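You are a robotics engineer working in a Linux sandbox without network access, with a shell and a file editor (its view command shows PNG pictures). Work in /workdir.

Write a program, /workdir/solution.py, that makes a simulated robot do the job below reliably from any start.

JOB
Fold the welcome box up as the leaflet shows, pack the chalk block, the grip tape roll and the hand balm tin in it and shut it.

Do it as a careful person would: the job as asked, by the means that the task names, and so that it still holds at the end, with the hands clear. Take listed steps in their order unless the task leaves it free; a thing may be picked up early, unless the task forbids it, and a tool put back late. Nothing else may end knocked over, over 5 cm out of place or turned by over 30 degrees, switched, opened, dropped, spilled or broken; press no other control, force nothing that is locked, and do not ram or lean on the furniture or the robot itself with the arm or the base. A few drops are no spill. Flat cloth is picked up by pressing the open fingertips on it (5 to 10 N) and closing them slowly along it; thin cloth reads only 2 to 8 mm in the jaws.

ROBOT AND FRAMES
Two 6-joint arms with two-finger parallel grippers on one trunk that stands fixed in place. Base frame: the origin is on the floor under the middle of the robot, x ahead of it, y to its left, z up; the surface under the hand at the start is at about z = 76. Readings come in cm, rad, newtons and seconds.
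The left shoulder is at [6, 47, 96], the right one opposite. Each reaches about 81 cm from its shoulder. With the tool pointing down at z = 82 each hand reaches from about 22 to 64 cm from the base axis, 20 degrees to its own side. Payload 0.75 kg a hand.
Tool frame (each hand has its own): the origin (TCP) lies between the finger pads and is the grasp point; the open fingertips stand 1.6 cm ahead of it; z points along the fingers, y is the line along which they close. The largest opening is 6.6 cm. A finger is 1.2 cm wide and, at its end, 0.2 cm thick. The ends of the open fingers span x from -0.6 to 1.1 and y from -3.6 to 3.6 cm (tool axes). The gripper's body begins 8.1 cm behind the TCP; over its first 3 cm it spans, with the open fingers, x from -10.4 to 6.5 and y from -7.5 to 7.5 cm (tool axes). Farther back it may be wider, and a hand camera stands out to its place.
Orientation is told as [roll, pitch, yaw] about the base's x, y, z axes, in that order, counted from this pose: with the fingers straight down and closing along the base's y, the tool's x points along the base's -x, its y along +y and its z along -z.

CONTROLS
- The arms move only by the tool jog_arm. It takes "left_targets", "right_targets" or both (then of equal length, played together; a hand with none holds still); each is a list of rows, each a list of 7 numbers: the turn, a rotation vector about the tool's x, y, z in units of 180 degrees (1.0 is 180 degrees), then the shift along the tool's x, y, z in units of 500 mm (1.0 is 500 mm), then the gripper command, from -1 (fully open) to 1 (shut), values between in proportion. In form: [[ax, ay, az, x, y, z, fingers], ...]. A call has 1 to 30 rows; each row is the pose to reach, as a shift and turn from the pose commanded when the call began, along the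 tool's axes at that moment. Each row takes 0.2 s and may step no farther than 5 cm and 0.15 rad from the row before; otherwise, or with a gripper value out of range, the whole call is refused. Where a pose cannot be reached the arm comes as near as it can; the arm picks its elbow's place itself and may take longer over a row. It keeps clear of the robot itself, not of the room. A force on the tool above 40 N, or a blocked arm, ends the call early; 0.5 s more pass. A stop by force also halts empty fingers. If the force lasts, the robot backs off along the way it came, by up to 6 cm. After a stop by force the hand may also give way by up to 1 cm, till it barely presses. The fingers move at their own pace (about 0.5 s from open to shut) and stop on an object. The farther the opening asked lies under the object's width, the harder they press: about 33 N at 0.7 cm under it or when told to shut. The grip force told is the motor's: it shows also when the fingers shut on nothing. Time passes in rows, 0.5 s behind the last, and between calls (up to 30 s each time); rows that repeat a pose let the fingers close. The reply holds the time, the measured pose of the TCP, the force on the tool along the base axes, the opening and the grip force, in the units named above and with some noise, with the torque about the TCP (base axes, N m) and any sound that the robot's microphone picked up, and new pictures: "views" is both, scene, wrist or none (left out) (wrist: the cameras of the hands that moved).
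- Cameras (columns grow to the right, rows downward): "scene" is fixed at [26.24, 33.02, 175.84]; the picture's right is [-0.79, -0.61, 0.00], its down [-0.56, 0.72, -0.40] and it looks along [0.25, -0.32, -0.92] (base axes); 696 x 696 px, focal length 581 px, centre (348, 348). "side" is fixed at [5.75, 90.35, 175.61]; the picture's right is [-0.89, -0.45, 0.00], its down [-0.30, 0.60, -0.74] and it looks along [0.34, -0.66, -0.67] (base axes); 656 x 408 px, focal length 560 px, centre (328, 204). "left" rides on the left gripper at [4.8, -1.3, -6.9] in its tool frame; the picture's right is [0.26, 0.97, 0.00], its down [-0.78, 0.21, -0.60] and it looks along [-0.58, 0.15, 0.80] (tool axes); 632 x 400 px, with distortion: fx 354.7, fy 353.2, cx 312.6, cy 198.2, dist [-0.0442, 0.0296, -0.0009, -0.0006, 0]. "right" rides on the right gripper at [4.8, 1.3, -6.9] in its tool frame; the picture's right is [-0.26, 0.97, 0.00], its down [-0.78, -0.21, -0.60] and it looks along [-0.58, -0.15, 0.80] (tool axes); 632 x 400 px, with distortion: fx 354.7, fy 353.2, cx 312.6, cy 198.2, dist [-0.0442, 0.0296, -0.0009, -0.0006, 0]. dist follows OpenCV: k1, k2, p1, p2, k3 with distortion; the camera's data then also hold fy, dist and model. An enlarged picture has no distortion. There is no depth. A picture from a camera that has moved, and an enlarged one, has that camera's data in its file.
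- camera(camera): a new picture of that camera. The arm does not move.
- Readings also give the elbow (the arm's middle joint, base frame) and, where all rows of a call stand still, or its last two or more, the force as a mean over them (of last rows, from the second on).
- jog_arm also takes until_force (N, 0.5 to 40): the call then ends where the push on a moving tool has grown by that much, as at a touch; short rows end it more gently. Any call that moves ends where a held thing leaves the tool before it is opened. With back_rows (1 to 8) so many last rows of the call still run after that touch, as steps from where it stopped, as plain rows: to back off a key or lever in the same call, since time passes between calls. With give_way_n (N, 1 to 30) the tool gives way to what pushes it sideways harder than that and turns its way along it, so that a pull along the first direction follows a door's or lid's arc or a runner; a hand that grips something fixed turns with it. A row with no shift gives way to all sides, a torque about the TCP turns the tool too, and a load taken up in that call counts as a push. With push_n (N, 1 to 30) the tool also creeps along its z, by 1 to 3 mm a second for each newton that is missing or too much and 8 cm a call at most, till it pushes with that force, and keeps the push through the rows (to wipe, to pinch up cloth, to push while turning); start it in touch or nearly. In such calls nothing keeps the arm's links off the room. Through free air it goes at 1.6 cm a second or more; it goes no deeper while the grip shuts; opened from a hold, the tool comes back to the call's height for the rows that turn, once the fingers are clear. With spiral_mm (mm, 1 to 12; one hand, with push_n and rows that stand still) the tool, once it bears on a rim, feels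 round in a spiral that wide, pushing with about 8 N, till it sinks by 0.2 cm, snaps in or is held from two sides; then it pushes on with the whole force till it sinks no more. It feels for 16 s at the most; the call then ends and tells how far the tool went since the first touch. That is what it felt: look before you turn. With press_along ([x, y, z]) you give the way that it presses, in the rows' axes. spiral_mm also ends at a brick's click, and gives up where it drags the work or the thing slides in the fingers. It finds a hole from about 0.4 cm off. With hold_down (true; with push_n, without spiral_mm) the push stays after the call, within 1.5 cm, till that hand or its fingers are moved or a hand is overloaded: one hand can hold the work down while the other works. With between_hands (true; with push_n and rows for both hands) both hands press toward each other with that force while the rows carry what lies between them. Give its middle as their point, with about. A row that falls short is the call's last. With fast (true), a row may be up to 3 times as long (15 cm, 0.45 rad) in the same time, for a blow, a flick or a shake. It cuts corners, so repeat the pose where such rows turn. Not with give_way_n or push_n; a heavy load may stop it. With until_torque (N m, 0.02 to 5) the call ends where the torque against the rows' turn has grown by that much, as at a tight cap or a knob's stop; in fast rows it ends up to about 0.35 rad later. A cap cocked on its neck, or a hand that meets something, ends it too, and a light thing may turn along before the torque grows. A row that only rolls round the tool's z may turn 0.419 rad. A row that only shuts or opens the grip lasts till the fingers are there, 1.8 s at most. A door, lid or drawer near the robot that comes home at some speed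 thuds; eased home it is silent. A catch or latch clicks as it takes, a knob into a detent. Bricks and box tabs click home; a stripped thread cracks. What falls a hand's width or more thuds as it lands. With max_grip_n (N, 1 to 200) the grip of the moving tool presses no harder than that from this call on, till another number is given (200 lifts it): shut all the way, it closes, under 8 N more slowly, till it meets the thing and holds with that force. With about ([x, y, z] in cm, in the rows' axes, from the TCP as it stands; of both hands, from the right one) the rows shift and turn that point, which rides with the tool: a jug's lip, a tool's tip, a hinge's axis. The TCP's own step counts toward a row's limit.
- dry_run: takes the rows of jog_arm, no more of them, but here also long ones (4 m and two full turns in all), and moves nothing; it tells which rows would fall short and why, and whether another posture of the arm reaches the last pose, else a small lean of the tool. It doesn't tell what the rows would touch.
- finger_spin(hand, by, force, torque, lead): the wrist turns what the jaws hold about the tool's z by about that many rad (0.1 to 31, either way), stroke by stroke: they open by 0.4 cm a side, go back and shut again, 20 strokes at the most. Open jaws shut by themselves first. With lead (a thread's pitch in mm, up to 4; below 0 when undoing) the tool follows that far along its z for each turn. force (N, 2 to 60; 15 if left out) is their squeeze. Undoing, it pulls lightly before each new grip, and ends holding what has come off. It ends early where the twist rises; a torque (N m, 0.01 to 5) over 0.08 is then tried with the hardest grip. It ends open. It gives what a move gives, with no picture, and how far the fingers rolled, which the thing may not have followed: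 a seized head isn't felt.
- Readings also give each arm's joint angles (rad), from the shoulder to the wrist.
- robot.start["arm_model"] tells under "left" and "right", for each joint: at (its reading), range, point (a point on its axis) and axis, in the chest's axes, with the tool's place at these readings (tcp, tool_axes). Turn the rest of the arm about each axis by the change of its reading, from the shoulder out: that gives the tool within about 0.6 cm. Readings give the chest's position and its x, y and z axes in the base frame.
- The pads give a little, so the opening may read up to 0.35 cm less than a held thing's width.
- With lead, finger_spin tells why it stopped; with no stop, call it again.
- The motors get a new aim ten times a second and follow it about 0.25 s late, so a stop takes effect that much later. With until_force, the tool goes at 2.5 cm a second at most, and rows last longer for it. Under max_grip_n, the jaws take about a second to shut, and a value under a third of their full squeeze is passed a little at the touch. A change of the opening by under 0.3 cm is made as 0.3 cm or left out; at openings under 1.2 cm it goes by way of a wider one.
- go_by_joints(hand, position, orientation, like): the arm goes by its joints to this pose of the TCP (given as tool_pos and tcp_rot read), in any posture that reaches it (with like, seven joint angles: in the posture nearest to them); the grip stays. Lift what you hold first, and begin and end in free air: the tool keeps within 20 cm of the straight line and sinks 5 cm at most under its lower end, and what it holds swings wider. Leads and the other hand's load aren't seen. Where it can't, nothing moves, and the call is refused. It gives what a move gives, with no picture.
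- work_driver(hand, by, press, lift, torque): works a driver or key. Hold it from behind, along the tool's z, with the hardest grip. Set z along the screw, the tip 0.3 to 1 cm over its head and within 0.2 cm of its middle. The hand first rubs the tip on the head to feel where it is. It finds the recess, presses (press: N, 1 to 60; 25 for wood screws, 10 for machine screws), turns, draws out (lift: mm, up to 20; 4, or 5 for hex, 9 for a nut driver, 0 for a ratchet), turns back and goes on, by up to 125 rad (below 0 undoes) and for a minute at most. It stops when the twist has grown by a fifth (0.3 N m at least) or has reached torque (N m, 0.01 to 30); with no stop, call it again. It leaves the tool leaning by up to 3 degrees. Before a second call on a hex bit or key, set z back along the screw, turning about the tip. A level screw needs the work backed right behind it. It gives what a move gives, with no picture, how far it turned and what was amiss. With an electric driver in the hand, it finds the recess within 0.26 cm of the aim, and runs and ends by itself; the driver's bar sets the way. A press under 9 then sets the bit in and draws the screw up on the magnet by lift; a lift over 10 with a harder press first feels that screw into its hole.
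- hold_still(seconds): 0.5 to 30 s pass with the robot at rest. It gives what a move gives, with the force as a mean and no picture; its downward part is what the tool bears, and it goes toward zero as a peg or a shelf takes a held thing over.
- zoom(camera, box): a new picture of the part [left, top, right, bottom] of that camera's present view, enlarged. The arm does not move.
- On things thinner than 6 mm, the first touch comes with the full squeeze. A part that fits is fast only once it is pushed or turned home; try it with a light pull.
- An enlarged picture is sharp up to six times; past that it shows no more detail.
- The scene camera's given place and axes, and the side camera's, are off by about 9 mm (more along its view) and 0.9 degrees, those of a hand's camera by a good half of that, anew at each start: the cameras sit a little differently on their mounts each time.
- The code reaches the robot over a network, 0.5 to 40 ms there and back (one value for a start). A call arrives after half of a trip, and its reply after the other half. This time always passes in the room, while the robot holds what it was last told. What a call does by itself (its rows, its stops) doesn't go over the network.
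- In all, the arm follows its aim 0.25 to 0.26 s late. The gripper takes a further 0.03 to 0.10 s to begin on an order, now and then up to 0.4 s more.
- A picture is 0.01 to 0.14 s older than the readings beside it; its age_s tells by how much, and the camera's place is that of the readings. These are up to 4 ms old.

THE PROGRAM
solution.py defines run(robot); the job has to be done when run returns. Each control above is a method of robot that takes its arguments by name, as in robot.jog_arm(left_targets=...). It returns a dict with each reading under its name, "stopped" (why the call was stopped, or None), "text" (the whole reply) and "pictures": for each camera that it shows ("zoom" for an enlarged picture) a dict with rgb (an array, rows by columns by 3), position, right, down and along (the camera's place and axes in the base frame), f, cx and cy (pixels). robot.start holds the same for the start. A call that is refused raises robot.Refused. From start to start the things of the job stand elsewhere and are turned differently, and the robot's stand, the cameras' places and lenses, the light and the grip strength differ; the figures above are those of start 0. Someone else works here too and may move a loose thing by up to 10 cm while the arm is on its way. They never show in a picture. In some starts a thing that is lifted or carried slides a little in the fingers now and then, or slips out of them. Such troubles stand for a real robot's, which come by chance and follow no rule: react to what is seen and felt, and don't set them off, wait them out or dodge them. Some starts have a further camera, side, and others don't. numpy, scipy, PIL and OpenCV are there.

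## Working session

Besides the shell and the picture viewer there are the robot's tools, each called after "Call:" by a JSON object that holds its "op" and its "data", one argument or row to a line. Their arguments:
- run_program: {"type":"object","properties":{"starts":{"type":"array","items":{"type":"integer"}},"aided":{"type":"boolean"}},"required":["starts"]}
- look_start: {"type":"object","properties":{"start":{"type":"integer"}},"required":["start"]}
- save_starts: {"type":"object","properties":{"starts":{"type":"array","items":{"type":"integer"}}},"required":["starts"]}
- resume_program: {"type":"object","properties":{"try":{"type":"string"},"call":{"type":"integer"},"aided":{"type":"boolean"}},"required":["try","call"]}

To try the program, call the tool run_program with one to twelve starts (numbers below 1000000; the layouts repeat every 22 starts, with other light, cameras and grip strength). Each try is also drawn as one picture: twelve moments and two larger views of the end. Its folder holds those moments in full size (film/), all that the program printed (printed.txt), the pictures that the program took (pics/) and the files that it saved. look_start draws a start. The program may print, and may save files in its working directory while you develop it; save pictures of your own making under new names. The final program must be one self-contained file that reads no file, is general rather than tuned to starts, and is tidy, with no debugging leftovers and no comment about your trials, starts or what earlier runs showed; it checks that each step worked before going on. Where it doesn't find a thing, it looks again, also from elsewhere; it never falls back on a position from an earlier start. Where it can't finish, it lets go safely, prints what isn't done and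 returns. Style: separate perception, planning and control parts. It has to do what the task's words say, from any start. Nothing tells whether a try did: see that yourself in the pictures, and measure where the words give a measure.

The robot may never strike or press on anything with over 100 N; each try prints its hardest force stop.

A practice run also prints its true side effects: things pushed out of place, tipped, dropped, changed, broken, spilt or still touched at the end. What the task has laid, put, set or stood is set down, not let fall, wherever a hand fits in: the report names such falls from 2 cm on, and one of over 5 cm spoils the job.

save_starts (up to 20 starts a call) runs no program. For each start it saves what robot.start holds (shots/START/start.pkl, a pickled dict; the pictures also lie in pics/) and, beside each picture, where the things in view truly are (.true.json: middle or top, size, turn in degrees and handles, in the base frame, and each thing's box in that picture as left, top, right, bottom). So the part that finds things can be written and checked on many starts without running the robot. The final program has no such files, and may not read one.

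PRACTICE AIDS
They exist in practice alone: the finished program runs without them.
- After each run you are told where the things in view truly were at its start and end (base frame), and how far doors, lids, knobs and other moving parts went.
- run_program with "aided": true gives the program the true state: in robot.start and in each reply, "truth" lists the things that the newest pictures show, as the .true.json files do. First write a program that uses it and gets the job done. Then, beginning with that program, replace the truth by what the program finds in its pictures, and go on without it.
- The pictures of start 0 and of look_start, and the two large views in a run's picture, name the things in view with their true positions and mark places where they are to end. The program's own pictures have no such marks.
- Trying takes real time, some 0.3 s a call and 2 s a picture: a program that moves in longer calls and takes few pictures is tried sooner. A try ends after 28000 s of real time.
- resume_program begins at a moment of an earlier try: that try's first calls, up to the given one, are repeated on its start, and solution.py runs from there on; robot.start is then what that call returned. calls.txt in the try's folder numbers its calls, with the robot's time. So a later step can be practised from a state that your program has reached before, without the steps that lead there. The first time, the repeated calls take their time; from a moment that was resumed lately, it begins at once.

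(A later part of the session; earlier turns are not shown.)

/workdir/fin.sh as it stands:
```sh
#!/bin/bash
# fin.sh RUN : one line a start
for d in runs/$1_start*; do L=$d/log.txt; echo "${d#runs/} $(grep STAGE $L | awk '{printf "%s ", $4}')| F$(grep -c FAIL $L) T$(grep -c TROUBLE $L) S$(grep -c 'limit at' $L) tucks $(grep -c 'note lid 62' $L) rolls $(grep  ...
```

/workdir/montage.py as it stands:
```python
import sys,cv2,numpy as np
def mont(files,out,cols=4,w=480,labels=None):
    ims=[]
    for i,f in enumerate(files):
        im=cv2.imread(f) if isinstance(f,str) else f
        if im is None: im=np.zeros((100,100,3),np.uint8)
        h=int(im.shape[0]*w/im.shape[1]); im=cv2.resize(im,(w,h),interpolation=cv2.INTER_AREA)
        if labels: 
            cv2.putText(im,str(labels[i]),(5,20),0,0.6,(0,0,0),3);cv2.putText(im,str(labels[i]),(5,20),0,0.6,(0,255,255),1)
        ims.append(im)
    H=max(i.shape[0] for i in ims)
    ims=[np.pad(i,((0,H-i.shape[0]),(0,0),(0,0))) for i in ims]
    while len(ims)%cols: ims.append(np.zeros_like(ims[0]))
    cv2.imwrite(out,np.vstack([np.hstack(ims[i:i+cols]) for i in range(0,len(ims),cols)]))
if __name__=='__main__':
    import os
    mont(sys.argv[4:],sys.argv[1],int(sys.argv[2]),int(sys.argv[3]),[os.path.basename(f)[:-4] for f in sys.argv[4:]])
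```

```bash
cd /workdir; ./fin.sh 075 | cut -c1-220; cat sh.sh; for s in 53 57; do echo "=== $s"; sed -n '/STAGE raise_back/,$p' runs/075_start$s/log.txt | cut -c1-230 | head -70; done
```

```text
075_start45 0 19 151 221 304 376 508 584 684 | F1 T0 S1 tucks 1 rolls 1 clicks 2 | back=88 lid=94 flap=70? | true lid=95 back=88 flap=84 
075_start46 0 19 119 163 247 319 407 471 538 | F1 T0 S0 tucks 1 rolls 1 clicks 2 | back=88 lid=94 flap=70? | true lid=94 back=88 flap=85 
075_start47 0 20 133 177 263 333 481 537 594 | F1 T0 S1 tucks 1 rolls 1 clicks 2 | back=87 lid=94 flap=85? | true lid=94 back=87 flap=85 
075_start48 0 19 110 154 252 322 434 510 605 | F0 T1 S0 tucks 1 rolls 1 clicks 2 | back=87 lid=95 flap=70? | true lid=95 back=87 flap=85 
075_start49 0 19 167 212 294 364 495 565 625 | F0 T0 S0 tucks 1 rolls 1 clicks 2 | back=87 lid=95 flap=48? | true lid=95 back=87 flap=85 
075_start50 0 19 101 146 229 301 457 513 | F1 T3 S0 tucks 0 rolls 1 clicks 2 | back=47? lid=22? flap=49? | true flap=48 lid=22 back=47 Stopped, as the hand balm tin is not found. Not done: packing the goods; shuttin
075_start53 0 19 111 174 277 349 446 | F0 T3 S2 tucks 0 rolls 1 clicks 2 | back=33 lid=36 flap=47 | true flap=47 lid=35 back=34 Stopped, as the back wall does not stay up. Not done: folding up the back wall; 
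075_start55 0 20 97 142 233 304 436 502 610 | F12 T0 S1 tucks 2 rolls 1 clicks 2 | back=87 lid=95 flap=47? | true lid=95 back=87 flap=83 
075_start57 0 19 191 273 356 428 557 621 | F3 T3 S2 tucks 0 rolls 1 clicks 2 | back=45 lid=22? flap=49? | true flap=48 lid=21 back=46 Stopped, as the chalk block is not in the box. Not done: packing the goods; shut
075_start58 0 21 110 154 236 306 414 480 575 | F1 T0 S1 tucks 1 rolls 1 clicks 2 | back=86 lid=95 flap=48? | true lid=94 back=87 flap=85 
075_start63 0 20 131 183 256 328 436 504 552 | F0 T0 S1 tucks 1 rolls 1 clicks 2 | back=87 lid=95 flap=55? | true lid=95 back=87 flap=84 
075_start64 0 20 203 248 343 413 533 589 683 | F1 T0 S1 tucks 1 rolls 1 clicks 2 | back=86 lid=95 flap=78? | true lid=95 back=87 flap=85 
#!/bin/bash
# sh.sh RUN_START : the shutting part of a log
awk '/STAGE shut|resume off/{f=1} f' runs/$1/log.txt | sed 's/ front=89 top=88 inner=92 / /; s/[lr]s=[0-9]* \?//g; s/[lr][fb]e=[0-9]* \?//g; s/inner=[0-9]* \?//; s/[lr]w=[0-9]* \?//g; s/top=[0-9]* \?//; s/front=[0-9]* \?//' | grep -v "${X:-zzz}" | cut -c1-${W:-130} | head -${N:-34}
=== 53
== STAGE raise_back 446 t1080
   448 l lag [-0.03 -0.04  0.14] F [3.3, -1.5, 6.2] w 2.61 gf 0.0
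   449 l lag [ 0.22 -0.15  0.1 ] F [-4.1, 3.0, 4.4] w 0.2 gf 28.5
   450 l lag [-0.04 -0.07  0.11] F [9.6, -8.3, -5.9] w 0.23 gf 17.4
   451 l lag [-0.15  0.15  0.01] F [6.1, -4.2, -7.4] w 2.41 gf 0.0
   452 l lag [-0.    0.13 -0.12] F [-0.5, 1.1, -9.2] w 2.41 gf 0.1
454 t1101 see left ok [215 220] [43.  25.8 -6.1] front=89 top=88 inner=92 flap=59 ls=89 lfe=90 lbe=68 lw=89 rs=89 rfe=90 rbe=78 rw=88 | true [43.3, 25.3] -7.0  ls=89 lbe=67 top=85 lfe=90 inner=94 front=89 rbe=78 rs=89 rfe=90 lw=88
   456 l lag [-0.1   0.1  -0.14] F [2.3, -2.3, 4.8] w 6.55 gf 0.1
   457 l lag [-0.04  0.07  0.02] F [-10.6, 5.1, 23.9] w 6.5 gf 0.1
   458 l lag [0.11 0.09 0.02] F [-13.0, 9.4, 24.8] w 4.76 gf 0.1
   459 l lag [0.27 0.07 0.04] F [-6.6, 7.8, 22.0] w 2.2 gf 0.0
460 note bent to 150 [43.4, 25.3, 76.1] -7.0 0 lbe=140 ls=89 lfe=90 inner=94 top=85 front=89 rbe=78 rs=89 lw=88 rfe=90
   462 l lag [-0.01 -0.32  0.09] F [8.4, -7.1, -1.5] w 6.38 gf 0.8
   463 l lag [-0.01  0.04 -0.03] F [6.2, -3.1, -6.9] w 6.35 gf 0.0
   464 l lag [-0.09  0.13 -0.16] F [0.1, 2.1, -8.3] w 6.35 gf 0.0
466 t1128 see left ok [355 364] [42.6 25.2 -7.9] front=89 top=88 inner=92 flap=57 ls=89 lfe=90 lbe=84 lw=88 rs=89 rfe=90 rbe=78 rw=89 | true [42.9, 24.8] -8.0  lbe=83 ls=89 lw=88 lfe=90 top=85 inner=94 front=89 rbe=78 rs=89
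   468 l lag [-0.08 -0.1   0.32] F [2.9, -1.0, 5.1] w 6.35 gf 0.1
   469 l lag [-0.07 -0.    0.03] F [-17.8, 7.6, 21.4] w 5.94 gf 0.0
   470 l lag [ 0.05 -0.03  0.05] F [-13.1, 6.5, 20.4] w 4.9 gf 0.0
   471 l lag [-0.04 -0.    0.02] F [-7.0, 4.3, 25.9] w 2.17 gf 0.1
472 note bent to 150 [43.6, 24.1, 76.1] -3.0 0 rbe=145 rs=89 rfe=90 inner=94 top=85 front=89 lbe=83 rw=87 ls=89
   474 l lag [ 0.02 -0.35  0.09] F [13.6, -8.9, -0.4] w 5.8 gf 0.7
   475 l lag [ 0.11 -0.03  0.02] F [7.6, -3.7, -5.7] w 6.58 gf 0.1
   476 l lag [ 0.17 -0.09 -0.08] F [-1.0, 1.4, -6.9] w 6.58 gf 0.0
478 t1155 see left ok [149 153] [43.4 24.1 -3.4] front=89 top=88 inner=92 flap=57 ls=89 lfe=90 lbe=84 lw=88 rs=89 rfe=90 rbe=86 rw=88 | true [43.8, 23.5] -4.0  rbe=86 rs=89 lbe=83 top=85 inner=94 rfe=90 rw=87 ls=89 front=89
   480 l lag [ 0.13 -0.12  0.01] F [3.3, -1.6, 5.1] w 2.49 gf 0.1
   481 l lag [ 0.19 -0.21  0.01] F [-8.1, 5.1, 4.8] w 0.23 gf 17.2
   482 l lag [0.16 0.08 0.08] F [-8.6, 9.8, 1.5] w 0.23 gf 17.8
   483 l lag [ 0.01  0.1  -0.13] F [6.7, -6.9, -7.4] w 2.41 gf 0.1
   484 l lag [ 0.07  0.13 -0.04] F [-1.6, 1.3, -8.7] w 2.41 gf 0.1
486 t1174 see left ok [211 216] [ 41.3  20.9 -10.6] front=89 top=88 inner=92 flap=57 ls=89 lfe=90 lbe=84 lw=89 rs=89 rfe=90 rbe=86 rw=88 | true [41.5, 20.4] -11.0  ls=89 lbe=83 top=85 lfe=90 inner=94 front=89 rbe=86 rs=89 rfe=90 l
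491 t1189 see right ok d[ 0.01  0.   -0.02] [121 127] [ 41.3  20.9 -10.6] front=89 top=88 inner=92 flap=57 ls=89 lfe=90 lbe=84 lw=89 rs=89 rfe=90 rbe=86 rw=88 | true [41.5, 20.4] -11.0  top=85 rfe=90 front=89 inner=94 lfe=90 rs=89
   492 r lag [-0.04 -0.1  -0.01] F [-14.1, -16.4, 4.5] w 0.0 gf 22.0
   493 r lag [0.18 0.15 0.16] F [5.0, 6.0, 22.2] w 0.0 gf 22.8
   495 l lag [-0.    0.17 -0.07] F [-9.4, -3.2, 6.4] w 2.09 gf 0.0
   496 l lag [ 0.16  0.11 -0.05] F [-5.0, -1.0, 7.4] w 0.2 gf 16.8
   498 l lag [ 0.05  0.22 -0.07] F [-4.5, 13.4, 0.5] w 0.2 gf 17.4
499 note raised [41.4, 20.1, 77.0] -10.0 7 rfe=90 flap=34 top=96 front=89 inner=84 rs=90 lw=88 lid=63 lfe=90 rw=87 rbe=86
   501 l lag [-0.   -0.02 -0.01] F [4.3, -11.6, -2.9] w 0.2 gf 17.4
502 note creased [41.4, 19.9, 76.4] -11.0 2 rfe=90 flap=43 top=96 front=89 inner=84 rs=90 lw=88 lid=73 lfe=90 rbe=86 lbe=84
   503 l lag [-0.07 -0.18 -0.13] F [7.9, -10.5, -2.5] w 0.2 gf 17.4
   504 l lag [-0.17 -0.06 -0.15] F [0.5, 1.2, -8.5] w 3.02 gf 0.0
   505 l lag [-0.1   0.13  0.04] F [1.1, 1.0, -8.4] w 3.02 gf 0.1
   506 r lag [0.02 0.06 0.32] F [11.5, 12.8, -5.0] w 0.0 gf 21.9
510 t1240 see left ok [252 262] [ 41.2  20.2 -10.2] front=89 top=88 inner=92 back=21 lid=32 flap=50 ls=89 lfe=90 lbe=84 lw=88 rs=89 rfe=90 rbe=86 rw=87 | true [41.4, 19.8] -11.0  flap=47 lw=88 lid=35 lbe=83 rw=87 ls=90 top=96 back
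515 t1254 see right ok d[ 0.01 -0.08  0.02] [118 120] [ 41.2  20.3 -10.2] front=89 top=88 inner=92 back=22 lid=32 flap=49 ls=89 lfe=90 lbe=84 lw=88 rs=89 rfe=90 rbe=86 rw=88 | true [41.4, 19.8] -11.0  top=96 front=89 inner=84 rfe=
   516 r lag [-0.11 -0.25 -0.05] F [-11.8, -17.0, 4.2] w 0.0 gf 22.6
   517 r lag [ 0.07 -0.34  0.01] F [-4.8, -7.3, 26.8] w 0.0 gf 21.3
   519 l lag [-0.12 -0.13  0.1 ] F [0.4, -2.4, 6.2] w 2.15 gf 0.1
   520 l lag [-0.05 -0.08  0.03] F [0.0, 0.3, 4.4] w 0.2 gf 16.9
   521 l lag [ 0.1   0.19 -0.12] F [-7.4, 15.3, 0.0] w 0.2 gf 17.4
522 note raised [41.5, 20.0, 76.8] -10.0 5 rfe=90 flap=33 top=94 front=91 inner=85 rs=90 lw=88 lid=57 lfe=90 rw=87
   524 l lag [ 0.11 -0.02  0.04] F [7.2, -12.1, -2.6] w 0.2 gf 17.4
525 note creased [41.6, 20.2, 76.1] -10.0 0 rfe=90 flap=41 top=94 front=90 inner=85 lw=88 rs=90 lid=65 lfe=90 rw=87
   526 l lag [ 0.02 -0.05 -0.14] F [8.5, -11.2, -2.4] w 0.2 gf 16.9
   527 l lag [-0.07  0.14  0.05] F [-0.7, 1.3, -8.2] w 3.02 gf 0.1
   528 l lag [-0.01  0.02 -0.19] F [0.5, 0.7, -8.2] w 3.02 gf 0.0
   529 r lag [0.05 0.03 0.14] F [10.4, 16.0, -3.2] w 0.0 gf 22.3
533 t1300 see left ok [255 264] [41.5 20.8 -9. ] front=89 top=88 inner=92 back=25 lid=35 flap=48 ls=89 lfe=90 lbe=83 lw=88 rs=89 rfe=90 rbe=86 rw=87 | true [41.6, 20.3] -9.0  flap=46 lw=88 lid=36 rw=87 lbe=83 ls=90 top=94 back=25 
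538 t1314 see right ok d[ 0.01 -0.05  0.01] [121 122] [41.5 20.8 -9. ] front=89 top=88 inner=92 back=26 lid=34 flap=47 ls=89 lfe=90 lbe=83 lw=88 rs=90 rfe=90 rbe=86 rw=88 | true [41.6, 20.3] -9.0  top=94 front=89 inner=85 rfe=90 l
   539 r lag [ 0.01 -0.1   0.13] F [-13.3, -19.4, 2.7] w 0.0 gf 21.3
   540 r lag [ 0.16 -0.37  0.02] F [-3.4, -5.3, 25.3] w 0.0 gf 21.7
   542 l lag [ 0.   -0.01  0.05] F [1.0, -2.2, 6.4] w 2.17 gf 0.1
   543 l lag [ 0.04  0.15 -0.15] F [0.3, 1.1, 1.4] w 0.2 gf 17.6
   544 l lag [ 0.03  0.26 -0.16] F [-6.3, 14.3, -0.6] w 0.2 gf 17.2
545 note raised [41.6, 20.5, 76.7] -9.0 4 rfe=90 flap=33 top=94 front=91 inner=85 rs=90 lw=88 lid=52 lfe=90 rw=87 rbe=87
   547 l lag [-0.03  0.06 -0.02] F [7.2, -12.5, -3.4] w 0.2 gf 17.6
548 note creased [41.7, 20.7, 76.1] -9.0 0 rfe=90 flap=40 top=94 front=90 inner=85 lw=88 rs=90 lid=63 lfe=90 rw=87
   549 l lag [-0.11 -0.1  -0.15] F [9.4, -11.4, -1.6] w 0.2 gf 17.3
   550 l lag [-0.11 -0.05  0.08] F [2.5, 0.1, -8.6] w 3.02 gf 0.1
=== 57
== STAGE raise_back 557 t1397
   559 l lag [-0.07 -0.2  -0.04] F [1.4, -2.0, 5.0] w 2.47 gf 0.1
   560 l lag [ 0.17 -0.13  0.08] F [-8.0, 4.7, 4.2] w 0.22 gf 20.5
   561 l lag [0.15 0.02 0.07] F [10.6, -5.6, -4.5] w 0.22 gf 20.4
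   562 l lag [-0.1   0.1  -0.02] F [1.8, -0.9, -6.8] w 2.4 gf 0.0
   563 l lag [ 0.   -0.14  0.02] F [-0.9, 0.6, -9.1] w 2.4 gf 0.1
565 t1418 see left ok [185 187] [43.2 25.9 -6.5] front=89 top=88 inner=92 flap=60 ls=89 lfe=90 lbe=70 lw=86 rs=89 rfe=90 rbe=79 rw=88 | true [42.3, 26.1] -6.0  ls=89 lbe=69 top=85 lfe=90 inner=94 front=89 rbe=78 rs=89 rfe=90 lw=86
   567 l lag [-0.01 -0.1   0.12] F [3.2, -2.4, 6.0] w 6.6 gf 0.1
   568 l lag [-0.03  0.03  0.05] F [-12.3, 5.8, 24.6] w 6.54 gf 0.0
   569 l lag [0.01 0.07 0.03] F [-5.3, 5.8, 25.0] w 4.78 gf 0.0
   570 l lag [0.23 0.15 0.04] F [-7.8, 8.0, 22.2] w 2.4 gf 0.0
571 note bent to 150 [42.2, 25.7, 76.1] -10.0 0 lbe=140 ls=89 lfe=90 inner=94 top=85 front=89 rbe=78 lw=86 rs=89
   573 l lag [-0.1  -0.26  0.03] F [7.7, -6.0, -3.8] w 6.26 gf 0.5
   574 l lag [-0.11 -0.15 -0.13] F [6.9, -2.7, -8.1] w 6.58 gf 0.0
   575 l lag [-0.01 -0.02 -0.17] F [-1.3, 1.0, -8.7] w 6.58 gf 0.0
577 t1446 see left ok [285 290] [ 42.7  24.9 -12. ] front=89 top=88 inner=92 flap=57 ls=89 lfe=90 lbe=84 lw=85 rs=89 rfe=90 rbe=79 rw=89 | true [41.7, 25.2] -12.0  lbe=83 ls=89 lw=86 lfe=90 top=85 inner=94 front=89 rbe=78 rs=89
   579 l lag [-0.06  0.05 -0.  ] F [2.7, -2.9, 5.4] w 6.58 gf 0.1
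   580 l lag [0.   0.06 0.04] F [-17.1, 9.4, 21.7] w 6.14 gf 0.0
   581 l lag [ 0.14 -0.15  0.04] F [-13.9, 6.9, 19.6] w 4.73 gf 0.1
   582 l lag [ 0.02 -0.08  0.01] F [-5.3, 3.7, 23.8] w 2.24 gf 0.0
583 note bent to 150 [42.4, 24.4, 76.1] -6.0 0 rbe=146 rs=89 rfe=90 inner=94 top=85 front=89 lbe=83 rw=87 ls=89
   585 l lag [-0.06 -0.2   0.02] F [15.5, -8.8, -2.4] w 5.72 gf 0.1
   586 l lag [ 0.08 -0.11  0.15] F [-0.8, 1.4, -7.4] w 6.5 gf 0.0
   587 l lag [ 0.01 -0.13  0.17] F [-1.8, 0.6, -8.0] w 6.5 gf 0.1
589 t1473 see left ok [134 136] [43.4 23.9 -6.9] front=89 top=88 inner=92 flap=57 ls=89 lfe=90 lbe=84 lw=86 rs=89 rfe=90 rbe=87 rw=88 | true [42.4, 24.1] -7.0  rbe=86 rs=89 lbe=83 top=86 rfe=90 inner=94 rw=87 front=89 ls=89
   591 l lag [-0.17 -0.06  0.03] F [1.8, -1.8, 5.2] w 2.51 gf 0.1
   592 l lag [ 0.32 -0.14  0.03] F [-6.3, 7.0, 1.6] w 0.22 gf 20.4
   593 l lag [0.   0.04 0.17] F [6.1, -3.9, -0.5] w 0.2 gf 20.1
   594 l lag [-0.02 -0.07  0.2 ] F [-1.1, 1.8, -8.3] w 2.41 gf 0.1
   595 l lag [ 0.04 -0.1   0.14] F [0.3, 1.0, -7.6] w 2.41 gf 0.1
597 t1493 see left ok [167 169] [ 41.1  20.  -12.4] front=89 top=88 inner=92 flap=58 ls=89 lfe=90 lbe=83 lw=87 rs=89 rfe=90 rbe=86 rw=89 | true [40.1, 20.2] -12.0  lbe=83 ls=89 top=86 lfe=90 inner=94 front=89 rbe=86 rs=89 rfe=90 l
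602 t1507 see right ok d[0.11 0.01 0.04] [117 119] [ 41.   20.  -12.6] front=89 top=88 inner=92 flap=58 ls=89 lfe=90 lbe=84 lw=87 rs=89 rfe=90 rbe=86 rw=88 | true [40.1, 20.2] -12.0  top=86 rfe=90 front=89 inner=94 lfe=90 rs=89 ls
   603 r lag [-0.2  -0.12 -0.08] F [-8.8, -13.2, 4.1] w 0.0 gf 25.6
   604 r lag [-0.29 -0.06 -0.15] F [-12.4, -15.4, 24.0] w 0.0 gf 24.5
   606 l lag [ 0.04  0.18 -0.09] F [-7.9, -1.8, 5.1] w 2.09 gf 0.1
   607 l lag [ 0.19 -0.07 -0.1 ] F [-5.5, -1.3, 7.4] w 0.22 gf 20.7
   609 l lag [0.11 0.16 0.16] F [-2.0, 12.3, 1.5] w 0.22 gf 20.5
610 note raised [40.1, 20.3, 76.2] -11.0 1 rfe=90 flap=44 top=86 front=90 inner=93 lw=86 rs=89 lid=16 lfe=90 rw=87 rbe=90
   612 l lag [ 0.01 -0.09  0.86] F [1.9, -6.8, 4.8] w 0.22 gf 20.6
613 note creased [40.1, 20.3, 76.1] -11.0 0 rfe=90 flap=48 top=86 front=89 inner=93 lw=86 rs=89 lid=47 lfe=90 rw=87 rbe=86
   614 l lag [-0.05 -0.07  0.06] F [7.8, -10.0, 0.5] w 0.22 gf 20.8
   615 l lag [-0.1   0.02 -0.04] F [0.9, 0.6, -7.8] w 3.01 gf 0.0
   616 l lag [ 0.   -0.03  0.02] F [1.3, 0.6, -7.5] w 3.01 gf 0.1
   617 r lag [0.2  0.15 0.4 ] F [11.8, 15.6, -3.4] w 0.0 gf 25.0
621 t1558 see left ok [237 241] [ 41.   19.9 -12.1] front=89 top=88 inner=92 back=46 lid=20 flap=49 ls=89 lfe=90 lbe=85 lw=86 rs=89 rfe=90 rbe=86 rw=86 | true [40.1, 20.2] -12.0  flap=48 lw=86 lid=21 rw=87 lbe=85 ls=89 back=46 top
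== STAGE pack_all 621 t1558
624 sight scene chalk [31.95 -0.03 76.9 ] 99 box [ -4.7  -21.42] | true [27.3, -16.8, 78.3] 82.0 
624 sight scene grip  [29.81 -7.92 76.9 ] 0 box [ -5.15 -29.59] | true [29.2, -8.0, 78.1] 78.0 
624 sight scene hand  [31.87  0.51 76.9 ] 0 box [ -4.89 -20.91] | true [31.1, 0.8, 78.1] 78.0 
627 sight left chalk NONE | true [27.3, -16.8, 78.3] 82.0 
630 sight scene chalk [32.2   0.08 76.9 ] 128 box [ -4.48 -21.26] | true [27.3, -16.8, 78.3] 82.0 
633 sight left chalk NONE | true [27.3, -16.8, 78.3] 82.0 
636 sight scene chalk [31.72 -0.1  76.9 ] 83 box [ -4.91 -21.54] | true [27.3, -16.8, 78.3] 82.0 
639 sight left chalk [29.91 -6.18 76.45] 83 box [ -5.41 -27.86] | true [27.3, -16.8, 78.3] 82.0 
642 sight scene chalk [32.27  0.07 76.45] 136 box [ -4.41 -21.26] | true [27.3, -16.8, 78.3] 82.0 
645 sight left chalk NONE | true [27.3, -16.8, 78.3] 82.0 
648 sight scene chalk [32.25  0.01 76.45] 128 box [ -4.42 -21.32] | true [27.3, -16.8, 78.3] 82.0 
651 sight left chalk NONE | true [27.3, -16.8, 78.3] 82.0 
654 sight scene chalk [32.27  0.07 76.45] 136 box [ -4.41 -21.26] | true [27.3, -16.8, 78.3] 82.0 
657 sight left chalk NONE | true [27.3, -16.8, 78.3] 82.0 
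660 sight scene chalk [32.35  0.07 76.45] 136 box [ -4.33 -21.24] | true [27.3, -16.8, 78.3] 82.0 
663 sight left chalk NONE | true [27.3, -16.8, 78.3] 82.0 
666 sight scene chalk [32.27  0.07 76.45] 136 box [ -4.41 -21.26] | true [27.3, -16.8, 78.3] 82.0 
669 sight left chalk NONE | true [27.3, -16.8, 78.3] 82.0 
672 sight scene chalk [32.27  0.07 76.45] 134 box [ -4.41 -21.26] | true [27.3, -16.8, 78.3] 82.0 
673 note TROUBLE the chalk block is not in the box [40.1, 20.2, 76.1] -12.0 0 flap=48
675 t1682 see left ok [142 150] [ 41.   20.  -12.2] front=89 top=88 inner=92 back=45 lid=22 flap=49? ls=89 lfe=90 lbe=86 lw=86? rs=89 rfe=90 rbe=86 rw=86? | true [40.1, 20.2] -12.0  flap=48 lw=86 lid=21 top=86 rw=87 ls=89 lbe=85 l
678 sight scene chalk [32.35  0.07 76.45] 136 box [ -4.31 -21.27] | true [27.3, -16.8, 78.3] 82.0 
678 sight scene grip  [29.81 -7.92 76.9 ] 0 box [ -5.1  -29.62] | true [29.2, -8.0, 78.1] 78.0 
678 sight scene hand  [31.87  0.51 76.9 ] 0 box [ -4.87 -20.94] | true [31.1, 0.8, 78.1] 78.0 
```

```bash
cd /workdir && sed -n '/STAGE pack_all/,$p' runs/075_start50/log.txt | sed 's/ front=89 top=88 inner=92 / /; s/[lr]s=[0-9]* \?//g; s/[lr][fb]e=[0-9]* \?//g' | cut -c1-170 | head -90; ls runs/075_start53/k49* runs/075_start53/k50* runs/075_start57/g62*
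```

```text
== STAGE pack_all 513 t1292
516 sight scene chalk [ 28.47 -10.67  76.9 ] -11 box [ -7.18 -32.83] | true [28.1, -11.1, 78.3] -10.0 
516 sight scene grip  [ 37.25 -12.83  76.9 ] 0 box [  1.84 -33.46] | true [36.8, -13.3, 78.1] -14.0 
516 sight scene hand  [ 45.79 -14.97  76.9 ] 0 box [ 10.62 -34.11] | true [45.5, -15.5, 78.1] -14.0 
519 sight left chalk [ 28.34 -10.67  76.9 ] -10 box [ -7.3  -32.85] | true [28.1, -11.1, 78.3] -10.0 
   520 l lag [ 0.17 -0.14  0.09] F [0.6, -3.2, 3.4] w 6.59 gf 0.1
   521 l lag [ 0.19 -0.15  0.04] F [-3.7, 13.6, 3.2] w 3.92 gf 14.6
522 note taken [41.0, 19.9, 76.1] -10.0 0 front=89 top=86 inner=93 
   524 l lag [-0.07  0.13  0.26] F [-6.7, 2.4, 17.2] w 3.92 gf 15.0
   525 l lag [-0.    0.13  0.39] F [-6.6, 3.1, 18.7] w 3.92 gf 14.8
   526 l lag [0.06 0.11 0.37] F [-8.3, 5.0, 17.8] w 3.92 gf 14.8
527 note laid [41.0, 19.9, 76.1] -10.0 0 back=47 inner=93 top=86 front=89 lid=22 
   528 l lag [-0.05  0.23 -0.06] F [-2.3, 2.6, 9.9] w 4.93 gf 0.0
   529 l lag [0.02 0.16 0.01] F [6.5, -5.5, -7.8] w 4.93 gf 0.1
   530 l lag [0.03 0.01 0.02] F [8.0, -6.1, -5.8] w 4.93 gf 0.0
532 t1331 see left ok [182 193] [41.2 20.4 -9.8] back=47 lid=22 flap=49 lw=86 rw=87 | true [41.0, 19.9] -10.0  flap=48 lw=86 lid=22 rw=88 top=86 inner=93 front=89 back=47
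533 sight left chalk [41.47 23.48 76.3 ] -10 box [-0.28  3.05] | true [41.3, 23.0, 77.7] -10.0 
538 sight right grip  [ 37.21 -12.91  76.9 ] 0 box [  1.74 -33.53] | true [36.8, -13.3, 78.1] -14.0 
   539 r lag [0.12 0.02 0.14] F [-7.6, -7.4, 4.4] w 6.59 gf 0.0
   540 r lag [0.19 0.08 0.12] F [-5.3, -2.2, 2.4] w 4.46 gf 15.0
541 note taken [41.0, 19.9, 76.1] -10.0 0 front=89 top=86 inner=93 
   543 r lag [-0.21 -0.26  0.1 ] F [-6.4, -10.1, 11.6] w 4.46 gf 14.4
544 note laid [41.0, 19.9, 76.1] -10.0 0 front=89 top=86 inner=93 back=47
   545 r lag [-0.28 -0.34 -0.54] F [-3.4, -5.8, 7.3] w 5.44 gf 0.2
   546 r lag [-0.   -0.04 -0.2 ] F [-0.9, -2.1, 2.2] w 5.47 gf 0.5
   547 r lag [0.03 0.04 0.09] F [-0.1, 0.3, -6.5] w 5.44 gf 0.0
552 sight left grip  [32.69 -0.28 76.  ] 0 box [ -4.87 -21.86] | true [32.3, -0.7, 77.2] -32.0 
   553 l lag [ 0.01 -0.05  0.12] F [-6.6, 11.1, 4.0] w 6.59 gf 0.0
   554 l lag [ 0.08 -0.21  0.12] F [-5.1, 8.0, 3.3] w 4.5 gf 14.7
555 note taken [41.0, 19.9, 76.1] -10.0 0 front=89 top=86 inner=93 back=47
   557 l lag [-0.11  0.1   0.08] F [-1.4, 0.6, 11.4] w 4.54 gf 14.9
558 note laid [41.0, 19.9, 76.1] -10.0 0 inner=93 top=86 front=89 back=47 rw=88
   559 l lag [-0.27  0.26 -0.52] F [0.7, -0.1, 5.2] w 5.51 gf 0.1
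   560 l lag [-0.04  0.14 -0.25] F [2.5, -4.0, 3.0] w 5.54 gf 0.2
   561 l lag [ 0.01 -0.08  0.14] F [-1.5, 1.0, -7.7] w 5.51 gf 0.1
563 t1394 see left ok [203 209] [41.2 20.4 -9.9] back=47 lid=22 flap=49 lw=86 rw=87 | true [41.0, 19.9] -10.0  flap=48 lw=86 lid=22 rw=88 top=86 inner=93 front=89 back=47
564 sight left grip  [45.22 18.55 76.3 ] 0 box [ 4.26 -1.15] | true [45.0, 18.0, 77.5] 18.0 
569 sight right hand  [ 45.91 -15.05  76.9 ] 0 box [ 10.69 -34.13] | true [45.5, -15.5, 78.1] -14.0 
   570 r lag [ 0.07 -0.01  0.11] F [-8.9, -7.3, 4.2] w 6.55 gf 0.0
   571 r lag [0.3  0.09 0.19] F [-2.0, -0.7, 4.2] w 4.54 gf 15.2
572 note taken [41.0, 19.9, 76.1] -10.0 0 front=89 top=86 inner=93 
   574 r lag [-0.08 -0.01  0.23] F [-0.5, -0.5, 13.5] w 4.54 gf 14.6
   575 r lag [-0.03  0.04  0.47] F [-1.5, -3.0, 13.5] w 4.54 gf 14.1
   576 r lag [0.02 0.14 0.7 ] F [-1.2, -2.2, 15.6] w 4.54 gf 15.0
   577 r lag [0.07 0.18 0.81] F [-1.8, -2.3, 16.3] w 4.54 gf 14.8
   578 r lag [0.1  0.24 0.89] F [0.1, -0.7, 15.7] w 4.54 gf 15.2
579 note laid [41.0, 19.9, 76.1] -10.0 0 front=89 top=86 inner=93 back=47
   580 r lag [0.04 0.07 0.27] F [-5.7, -10.5, 11.4] w 5.54 gf 0.1
   581 r lag [-0.03  0.   -0.04] F [8.7, 14.7, -6.4] w 5.54 gf 0.0
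   582 r lag [-0.08 -0.06 -0.14] F [5.6, 9.4, -5.9] w 5.54 gf 0.0
587 sight left hand  [32.87  0.14 76.  ] 0 box [ -4.75 -21.4 ] | true [32.5, -0.3, 77.2] -23.0 
   588 l lag [-0.11 -0.02  0.04] F [-7.1, 12.8, 3.3] w 6.59 gf 0.0
   589 l lag [-0.02 -0.24  0.13] F [-0.4, 4.1, 3.9] w 4.57 gf 14.1
590 note taken [41.0, 19.9, 76.1] -10.0 0 front=89 top=86 inner=93 back=47
  >> 591 stopped in row 6 (left hand): the held thing left the tool; the commanded pose is now the measured one
   592 l lag [ 0.01 -0.22  0.07] F [-3.3, 5.9, -4.7] w 6.55 gf 0.0
   593 l lag [-0.14 -0.28 -0.75] F [1.9, -4.1, -6.0] w 6.55 gf 0.1
596 sight scene hand  NONE | true [35.3, 1.6, 78.3] -55.0 86
599 sight right hand  NONE | true [35.3, 1.6, 78.3] -55.0 86
604 sight left hand  NONE | true [35.3, 1.6, 78.3] -55.0 86
609 sight right hand  NONE | true [35.3, 1.6, 78.3] -55.0 86
611 sight right hand  NONE | true [35.3, 1.6, 78.3] -55.0 86
616 sight left hand  NONE | true [35.3, 1.6, 78.3] -55.0 86
618 sight left hand  NONE | true [35.3, 1.6, 78.3] -55.0 86
619 note TROUBLE the hand balm tin is not found [41.0, 19.9, 76.1] -10.0 0 top=86 flap=48 rw=88 inner=93 front=89 lid=22 lw=86 
   620 l lag [-0.25  0.01 -0.05] F [8.0, -6.2, -2.0] w 6.55 gf 0.1
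   621 l lag [-0.04 -0.02 -0.1 ] F [-15.5, 11.1, -8.6] w 6.55 gf 0.1
623 t1508 see left ok [182 192] [41.2 20.4 -9.9] back=47? lid=22? flap=49? lw=86? rw=87? | true [41.0, 19.9] -10.0  flap=48 lw=86 lid=22 top=86 rw=88 inner=93 front=89 ba
626 sight scene chalk [41.57 23.49 76.3 ] -7 box [-0.19  3.14] | true [41.3, 23.0, 77.7] -10.0 
626 sight scene grip  [45.23 18.52 76.3 ] 0 box [ 4.27 -1.12] | true [45.0, 18.0, 77.5] 18.0 
626 sight scene hand  NONE | true [35.3, 1.6, 78.3] -55.0 86
629 sight right hand  NONE | true [35.3, 1.6, 78.3] -55.0 86
634 sight left hand  NONE | true [35.3, 1.6, 78.3] -55.0 86
639 sight right hand  NONE | true [35.3, 1.6, 78.3] -55.0 86
641 sight right hand  NONE | true [35.3, 1.6, 78.3] -55.0 86
646 sight left hand  NONE | true [35.3, 1.6, 78.3] -55.0 86
648 sight left hand  NONE | true [35.3, 1.6, 78.3] -55.0 86
649 note TROUBLE the hand balm tin is not found [41.0, 19.9, 76.1] -10.0 0 top=86 flap=48 rw=88 inner=93 front=89 lid=22 lw=86 
   650 l lag [ 0.01 -0.01  0.03] F [-13.2, 10.2, -4.9] w 6.55 gf 0.0
   651 l lag [-0.   -0.01 -0.08] F [-14.5, 11.4, -7.6] w 6.55 gf 0.0
653 t1566 see left ok [176 185] [41.2 20.4 -9.9] back=47? lid=22? flap=49? lw=86? rw=87? | true [41.0, 19.9] -10.0  flap=48 lw=86 lid=22 top=86 rw=88 inner=93 front=89 ba
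656 sight scene chalk [41.56 23.51 76.3 ] 172 box [-0.2  3.1] | true [41.3, 23.0, 77.7] -10.0 
656 sight scene grip  [45.23 18.52 76.3 ] 0 box [ 4.28 -1.18] | true [45.0, 18.0, 77.5] 18.0 
656 sight scene hand  NONE | true [35.3, 1.6, 78.3] -55.0 86
659 sight right hand  NONE | true [35.3, 1.6, 78.3] -55.0 86
664 sight left hand  NONE | true [35.3, 1.6, 78.3] -55.0 86
669 sight right hand  NONE | true [35.3, 1.6, 78.3] -55.0 86
671 sight right hand  NONE | true [35.3, 1.6, 78.3] -55.0 86
676 sight left hand  NONE | true [35.3, 1.6, 78.3] -55.0 86
678 sight left hand  NONE | true [35.3, 1.6, 78.3] -55.0 86
runs/075_start53/k491.jpg
runs/075_start53/k499.jpg
runs/075_start53/k502.jpg
runs/075_start57/g624c.jpg
runs/075_start57/g624c.pkl
runs/075_start57/g624g.jpg
runs/075_start57/g624g.pkl
runs/075_start57/g624h.jpg
runs/075_start57/g624h.pkl
runs/075_start57/g627c.jpg
runs/075_start57/g627c.pkl
```

```bash
cd /workdir && python3 montage.py v/m.png 3 630 runs/075_start53/k486.jpg runs/075_start53/k491.jpg runs/075_start53/k499.jpg runs/075_start53/k502.jpg runs/075_start53/k510.jpg runs/075_start57/k610.jpg
```

```text
(no output)
```

View /workdir/v/m.png

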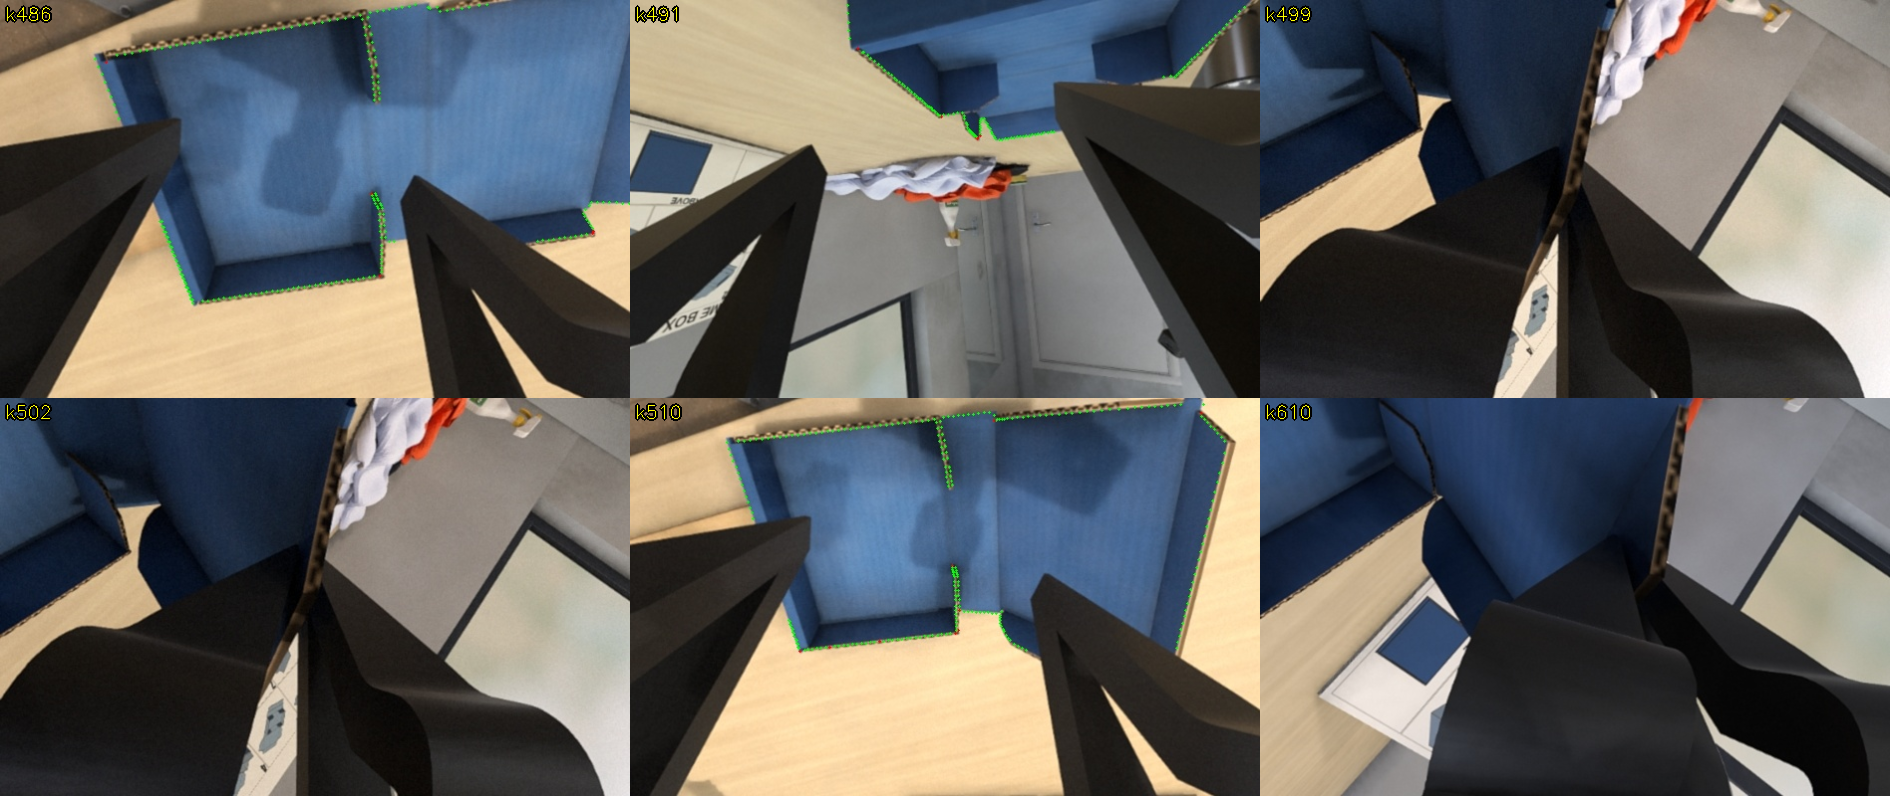

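```bash
cd /workdir && cat pin2.py; python3 pin2.py 075 | cut -c1-200; grep -h "note raised" runs/07[1-5]_start*/log.txt | cut -c1-120 | awk '{print $4,$5,$6,$7,$8, $0}' | sed 's/ [0-9]* note raised.*\(top=[0-9]*\).*\(lid=[0-9]*\).*/ \1 \2/' | head -60
```

```text
import re,sys,glob,collections
R=collections.defaultdict(list)
for d in sorted(sum((glob.glob('runs/%s*'%r) for r in sys.argv[1:]),[])):
    L=open(d+'/log.txt').read().split('\n'); last={}; stage=''; k=0; prev=None
    for i,l in enumerate(L):
        if 'STAGE' in l: stage=l.split()[2]; k=0
        if ' see ' in l and '| true' in l: last={k_:int(v) for k_,v in re.findall(r'(\w+)=(-?\d+)',l.split('| true')[0])}
        m=re.search(r'note bent to (5[5-9])\b',l)
        if m and stage in('fold_sides','fold_front','fold_lid_flaps'):
            F=[x for x in L[i-3:i] if ' lag ' in x]
            if len(F)<3: continue
            w=[float(re.search(r' w ([\d.]+)',f).group(1)) for f in F]
            order={'fold_sides':['side1','side2'],'fold_front':['top','front'],'fold_lid_flaps':['rw','lw','flap']}[stage]
            if stage=='fold_sides': name='side2' if max(last.get('ls',0),last.get('rs',0))>8 else 'side1'
            else: name=next((n for n in order if last.get(n,0)<8),'?')
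            if name!=prev: k=0
            prev=name
            R[name].append(('' if k else '|')+'%.1f%s'%(w[1],'' if w[2]>4 else 'x')); k+=1
for n,v in R.items(): print(n,' '.join(v).replace(' |','|'))
side1 |6.5|6.5|6.5x 6.5|6.5|6.5|6.4|6.5|6.5|6.5|6.5|6.6|6.4
side2 |6.6|6.5|6.6|6.6|6.5|6.6|6.6|6.6|6.5|6.5|6.6|6.6
top |6.5|6.5|6.6|6.6|6.5|6.5|1.2x 6.5|6.6|6.5|6.5|6.5|6.5
front |6.3|6.5|6.6|6.5|6.2|6.5|6.4|6.5|6.4|6.3|6.5|6.5
rw |6.5|6.6|5.2x 6.6|6.6|5.8|6.5|5.1x 6.6|5.6x 6.6x 5.1|6.5x 6.2x 6.3|4.7x 6.5|6.5|6.5
lw |5.9|6.2|6.2|6.6|6.3|6.0|6.2|6.4|6.5|6.3|6.1|6.1
flap |6.6|6.5|6.6x 6.3|6.6|6.3x 6.5|6.5|6.5|6.5x|6.6|6.5x 6.4|6.5|6.5
[41.2, 20.3, 76.2] -11.0 0 top=84 lid=16
[40.2, 19.7, 76.1] -12.0 0 top=84 lid=16
[41.3, 19.8, 76.2] -11.0 0 top=86 lid=16
[41.3, 19.9, 76.2] -11.0 1 top=84 lid=16
[40.2, 20.3, 76.2] -11.0 0 top=86 lid=17
[41.4, 19.8, 76.2] -10.0 1 top=84 lid=16
[41.2, 20.0, 76.2] -11.0 0 top=86 lid=17
[41.0, 20.2, 76.2] -10.0 1 top=85 lid=16
[41.0, 19.8, 76.2] -11.0 0 top=84 lid=17
[40.8, 19.4, 76.2] -13.0 0 top=95 lid=17
[42.0, 19.9, 76.2] -10.0 0 top=95 lid=16
[39.9, 19.9, 76.2] -11.0 0 top=84 lid=16
[40.7, 18.5, 77.9] -11.0 14 top=86 lid=94
[41.1, 20.2, 78.1] -11.0 16 top=86 lid=93
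[40.7, 18.9, 78.0] -10.0 15 top=87 lid=95
[40.9, 18.1, 78.0] -11.0 15 top=87 lid=96
[40.8, 18.4, 78.0] -12.0 15 top=87 lid=97
[40.6, 18.5, 78.0] -11.0 15 top=87 lid=97
[41.0, 18.3, 78.1] -12.0 16 top=87 lid=97
[40.7, 18.4, 78.0] -12.0 15 top=87 lid=97
[41.0, 18.4, 78.0] -12.0 15 top=87 lid=97
[40.9, 19.0, 76.2] -10.0 0 top=84 lid=12
[41.4, 19.8, 76.2] -11.0 0 top=86 lid=17
[41.5, 20.2, 76.2] -11.0 1 top=84 lid=16
[41.1, 18.3, 76.2] -11.0 0 top=85 lid=15
[40.3, 20.1, 76.2] -11.0 0 top=86 lid=17
[40.8, 20.5, 76.2] -10.0 0 top=84 lid=17
[41.0, 19.6, 76.2] -11.0 0 top=86 lid=16
[41.2, 20.4, 76.2] -11.0 0 top=85 lid=17
[40.8, 19.9, 76.2] -11.0 1 top=85 lid=16
[41.0, 20.7, 76.2] -10.0 0 top=86 lid=17
[41.5, 20.4, 76.2] -7.0 1 top=87 lid=19
[41.2, 20.1, 76.2] -12.0 1 top=85 lid=17
[40.0, 20.5, 76.2] -10.0 0 top=86 lid=16
[41.4, 19.8, 76.2] -12.0 0 top=86 lid=18
[40.9, 20.5, 76.2] -10.0 1 top=85 lid=16
[41.1, 20.6, 76.2] -9.0 0 top=87 lid=16
[40.9, 19.8, 76.2] -11.0 0 top=86 lid=17
[41.4, 20.1, 77.0] -10.0 7 top=96 lid=63
[41.5, 20.0, 76.8] -10.0 5 top=94 lid=57
[41.6, 20.5, 76.7] -9.0 4 top=94 lid=52
[41.2, 19.9, 77.2] -13.0 8 top=95 lid=57
[41.1, 19.5, 76.8] -12.0 5 top=96 lid=53
[40.8, 18.9, 76.4] -12.0 2 top=94 lid=48
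[40.8, 18.4, 76.5] -12.0 3 top=94 lid=49
[40.9, 18.8, 76.4] -12.0 2 top=94 lid=43
[41.6, 20.0, 76.2] -10.0 0 top=84 lid=16
[40.1, 20.3, 76.2] -11.0 1 top=86 lid=16
[41.3, 19.8, 76.2] -11.0 1 top=84 lid=17
[41.3, 19.8, 76.2] -11.0 1 top=90 lid=16
[41.5, 20.0, 76.2] -11.0 0 top=85 lid=17
```

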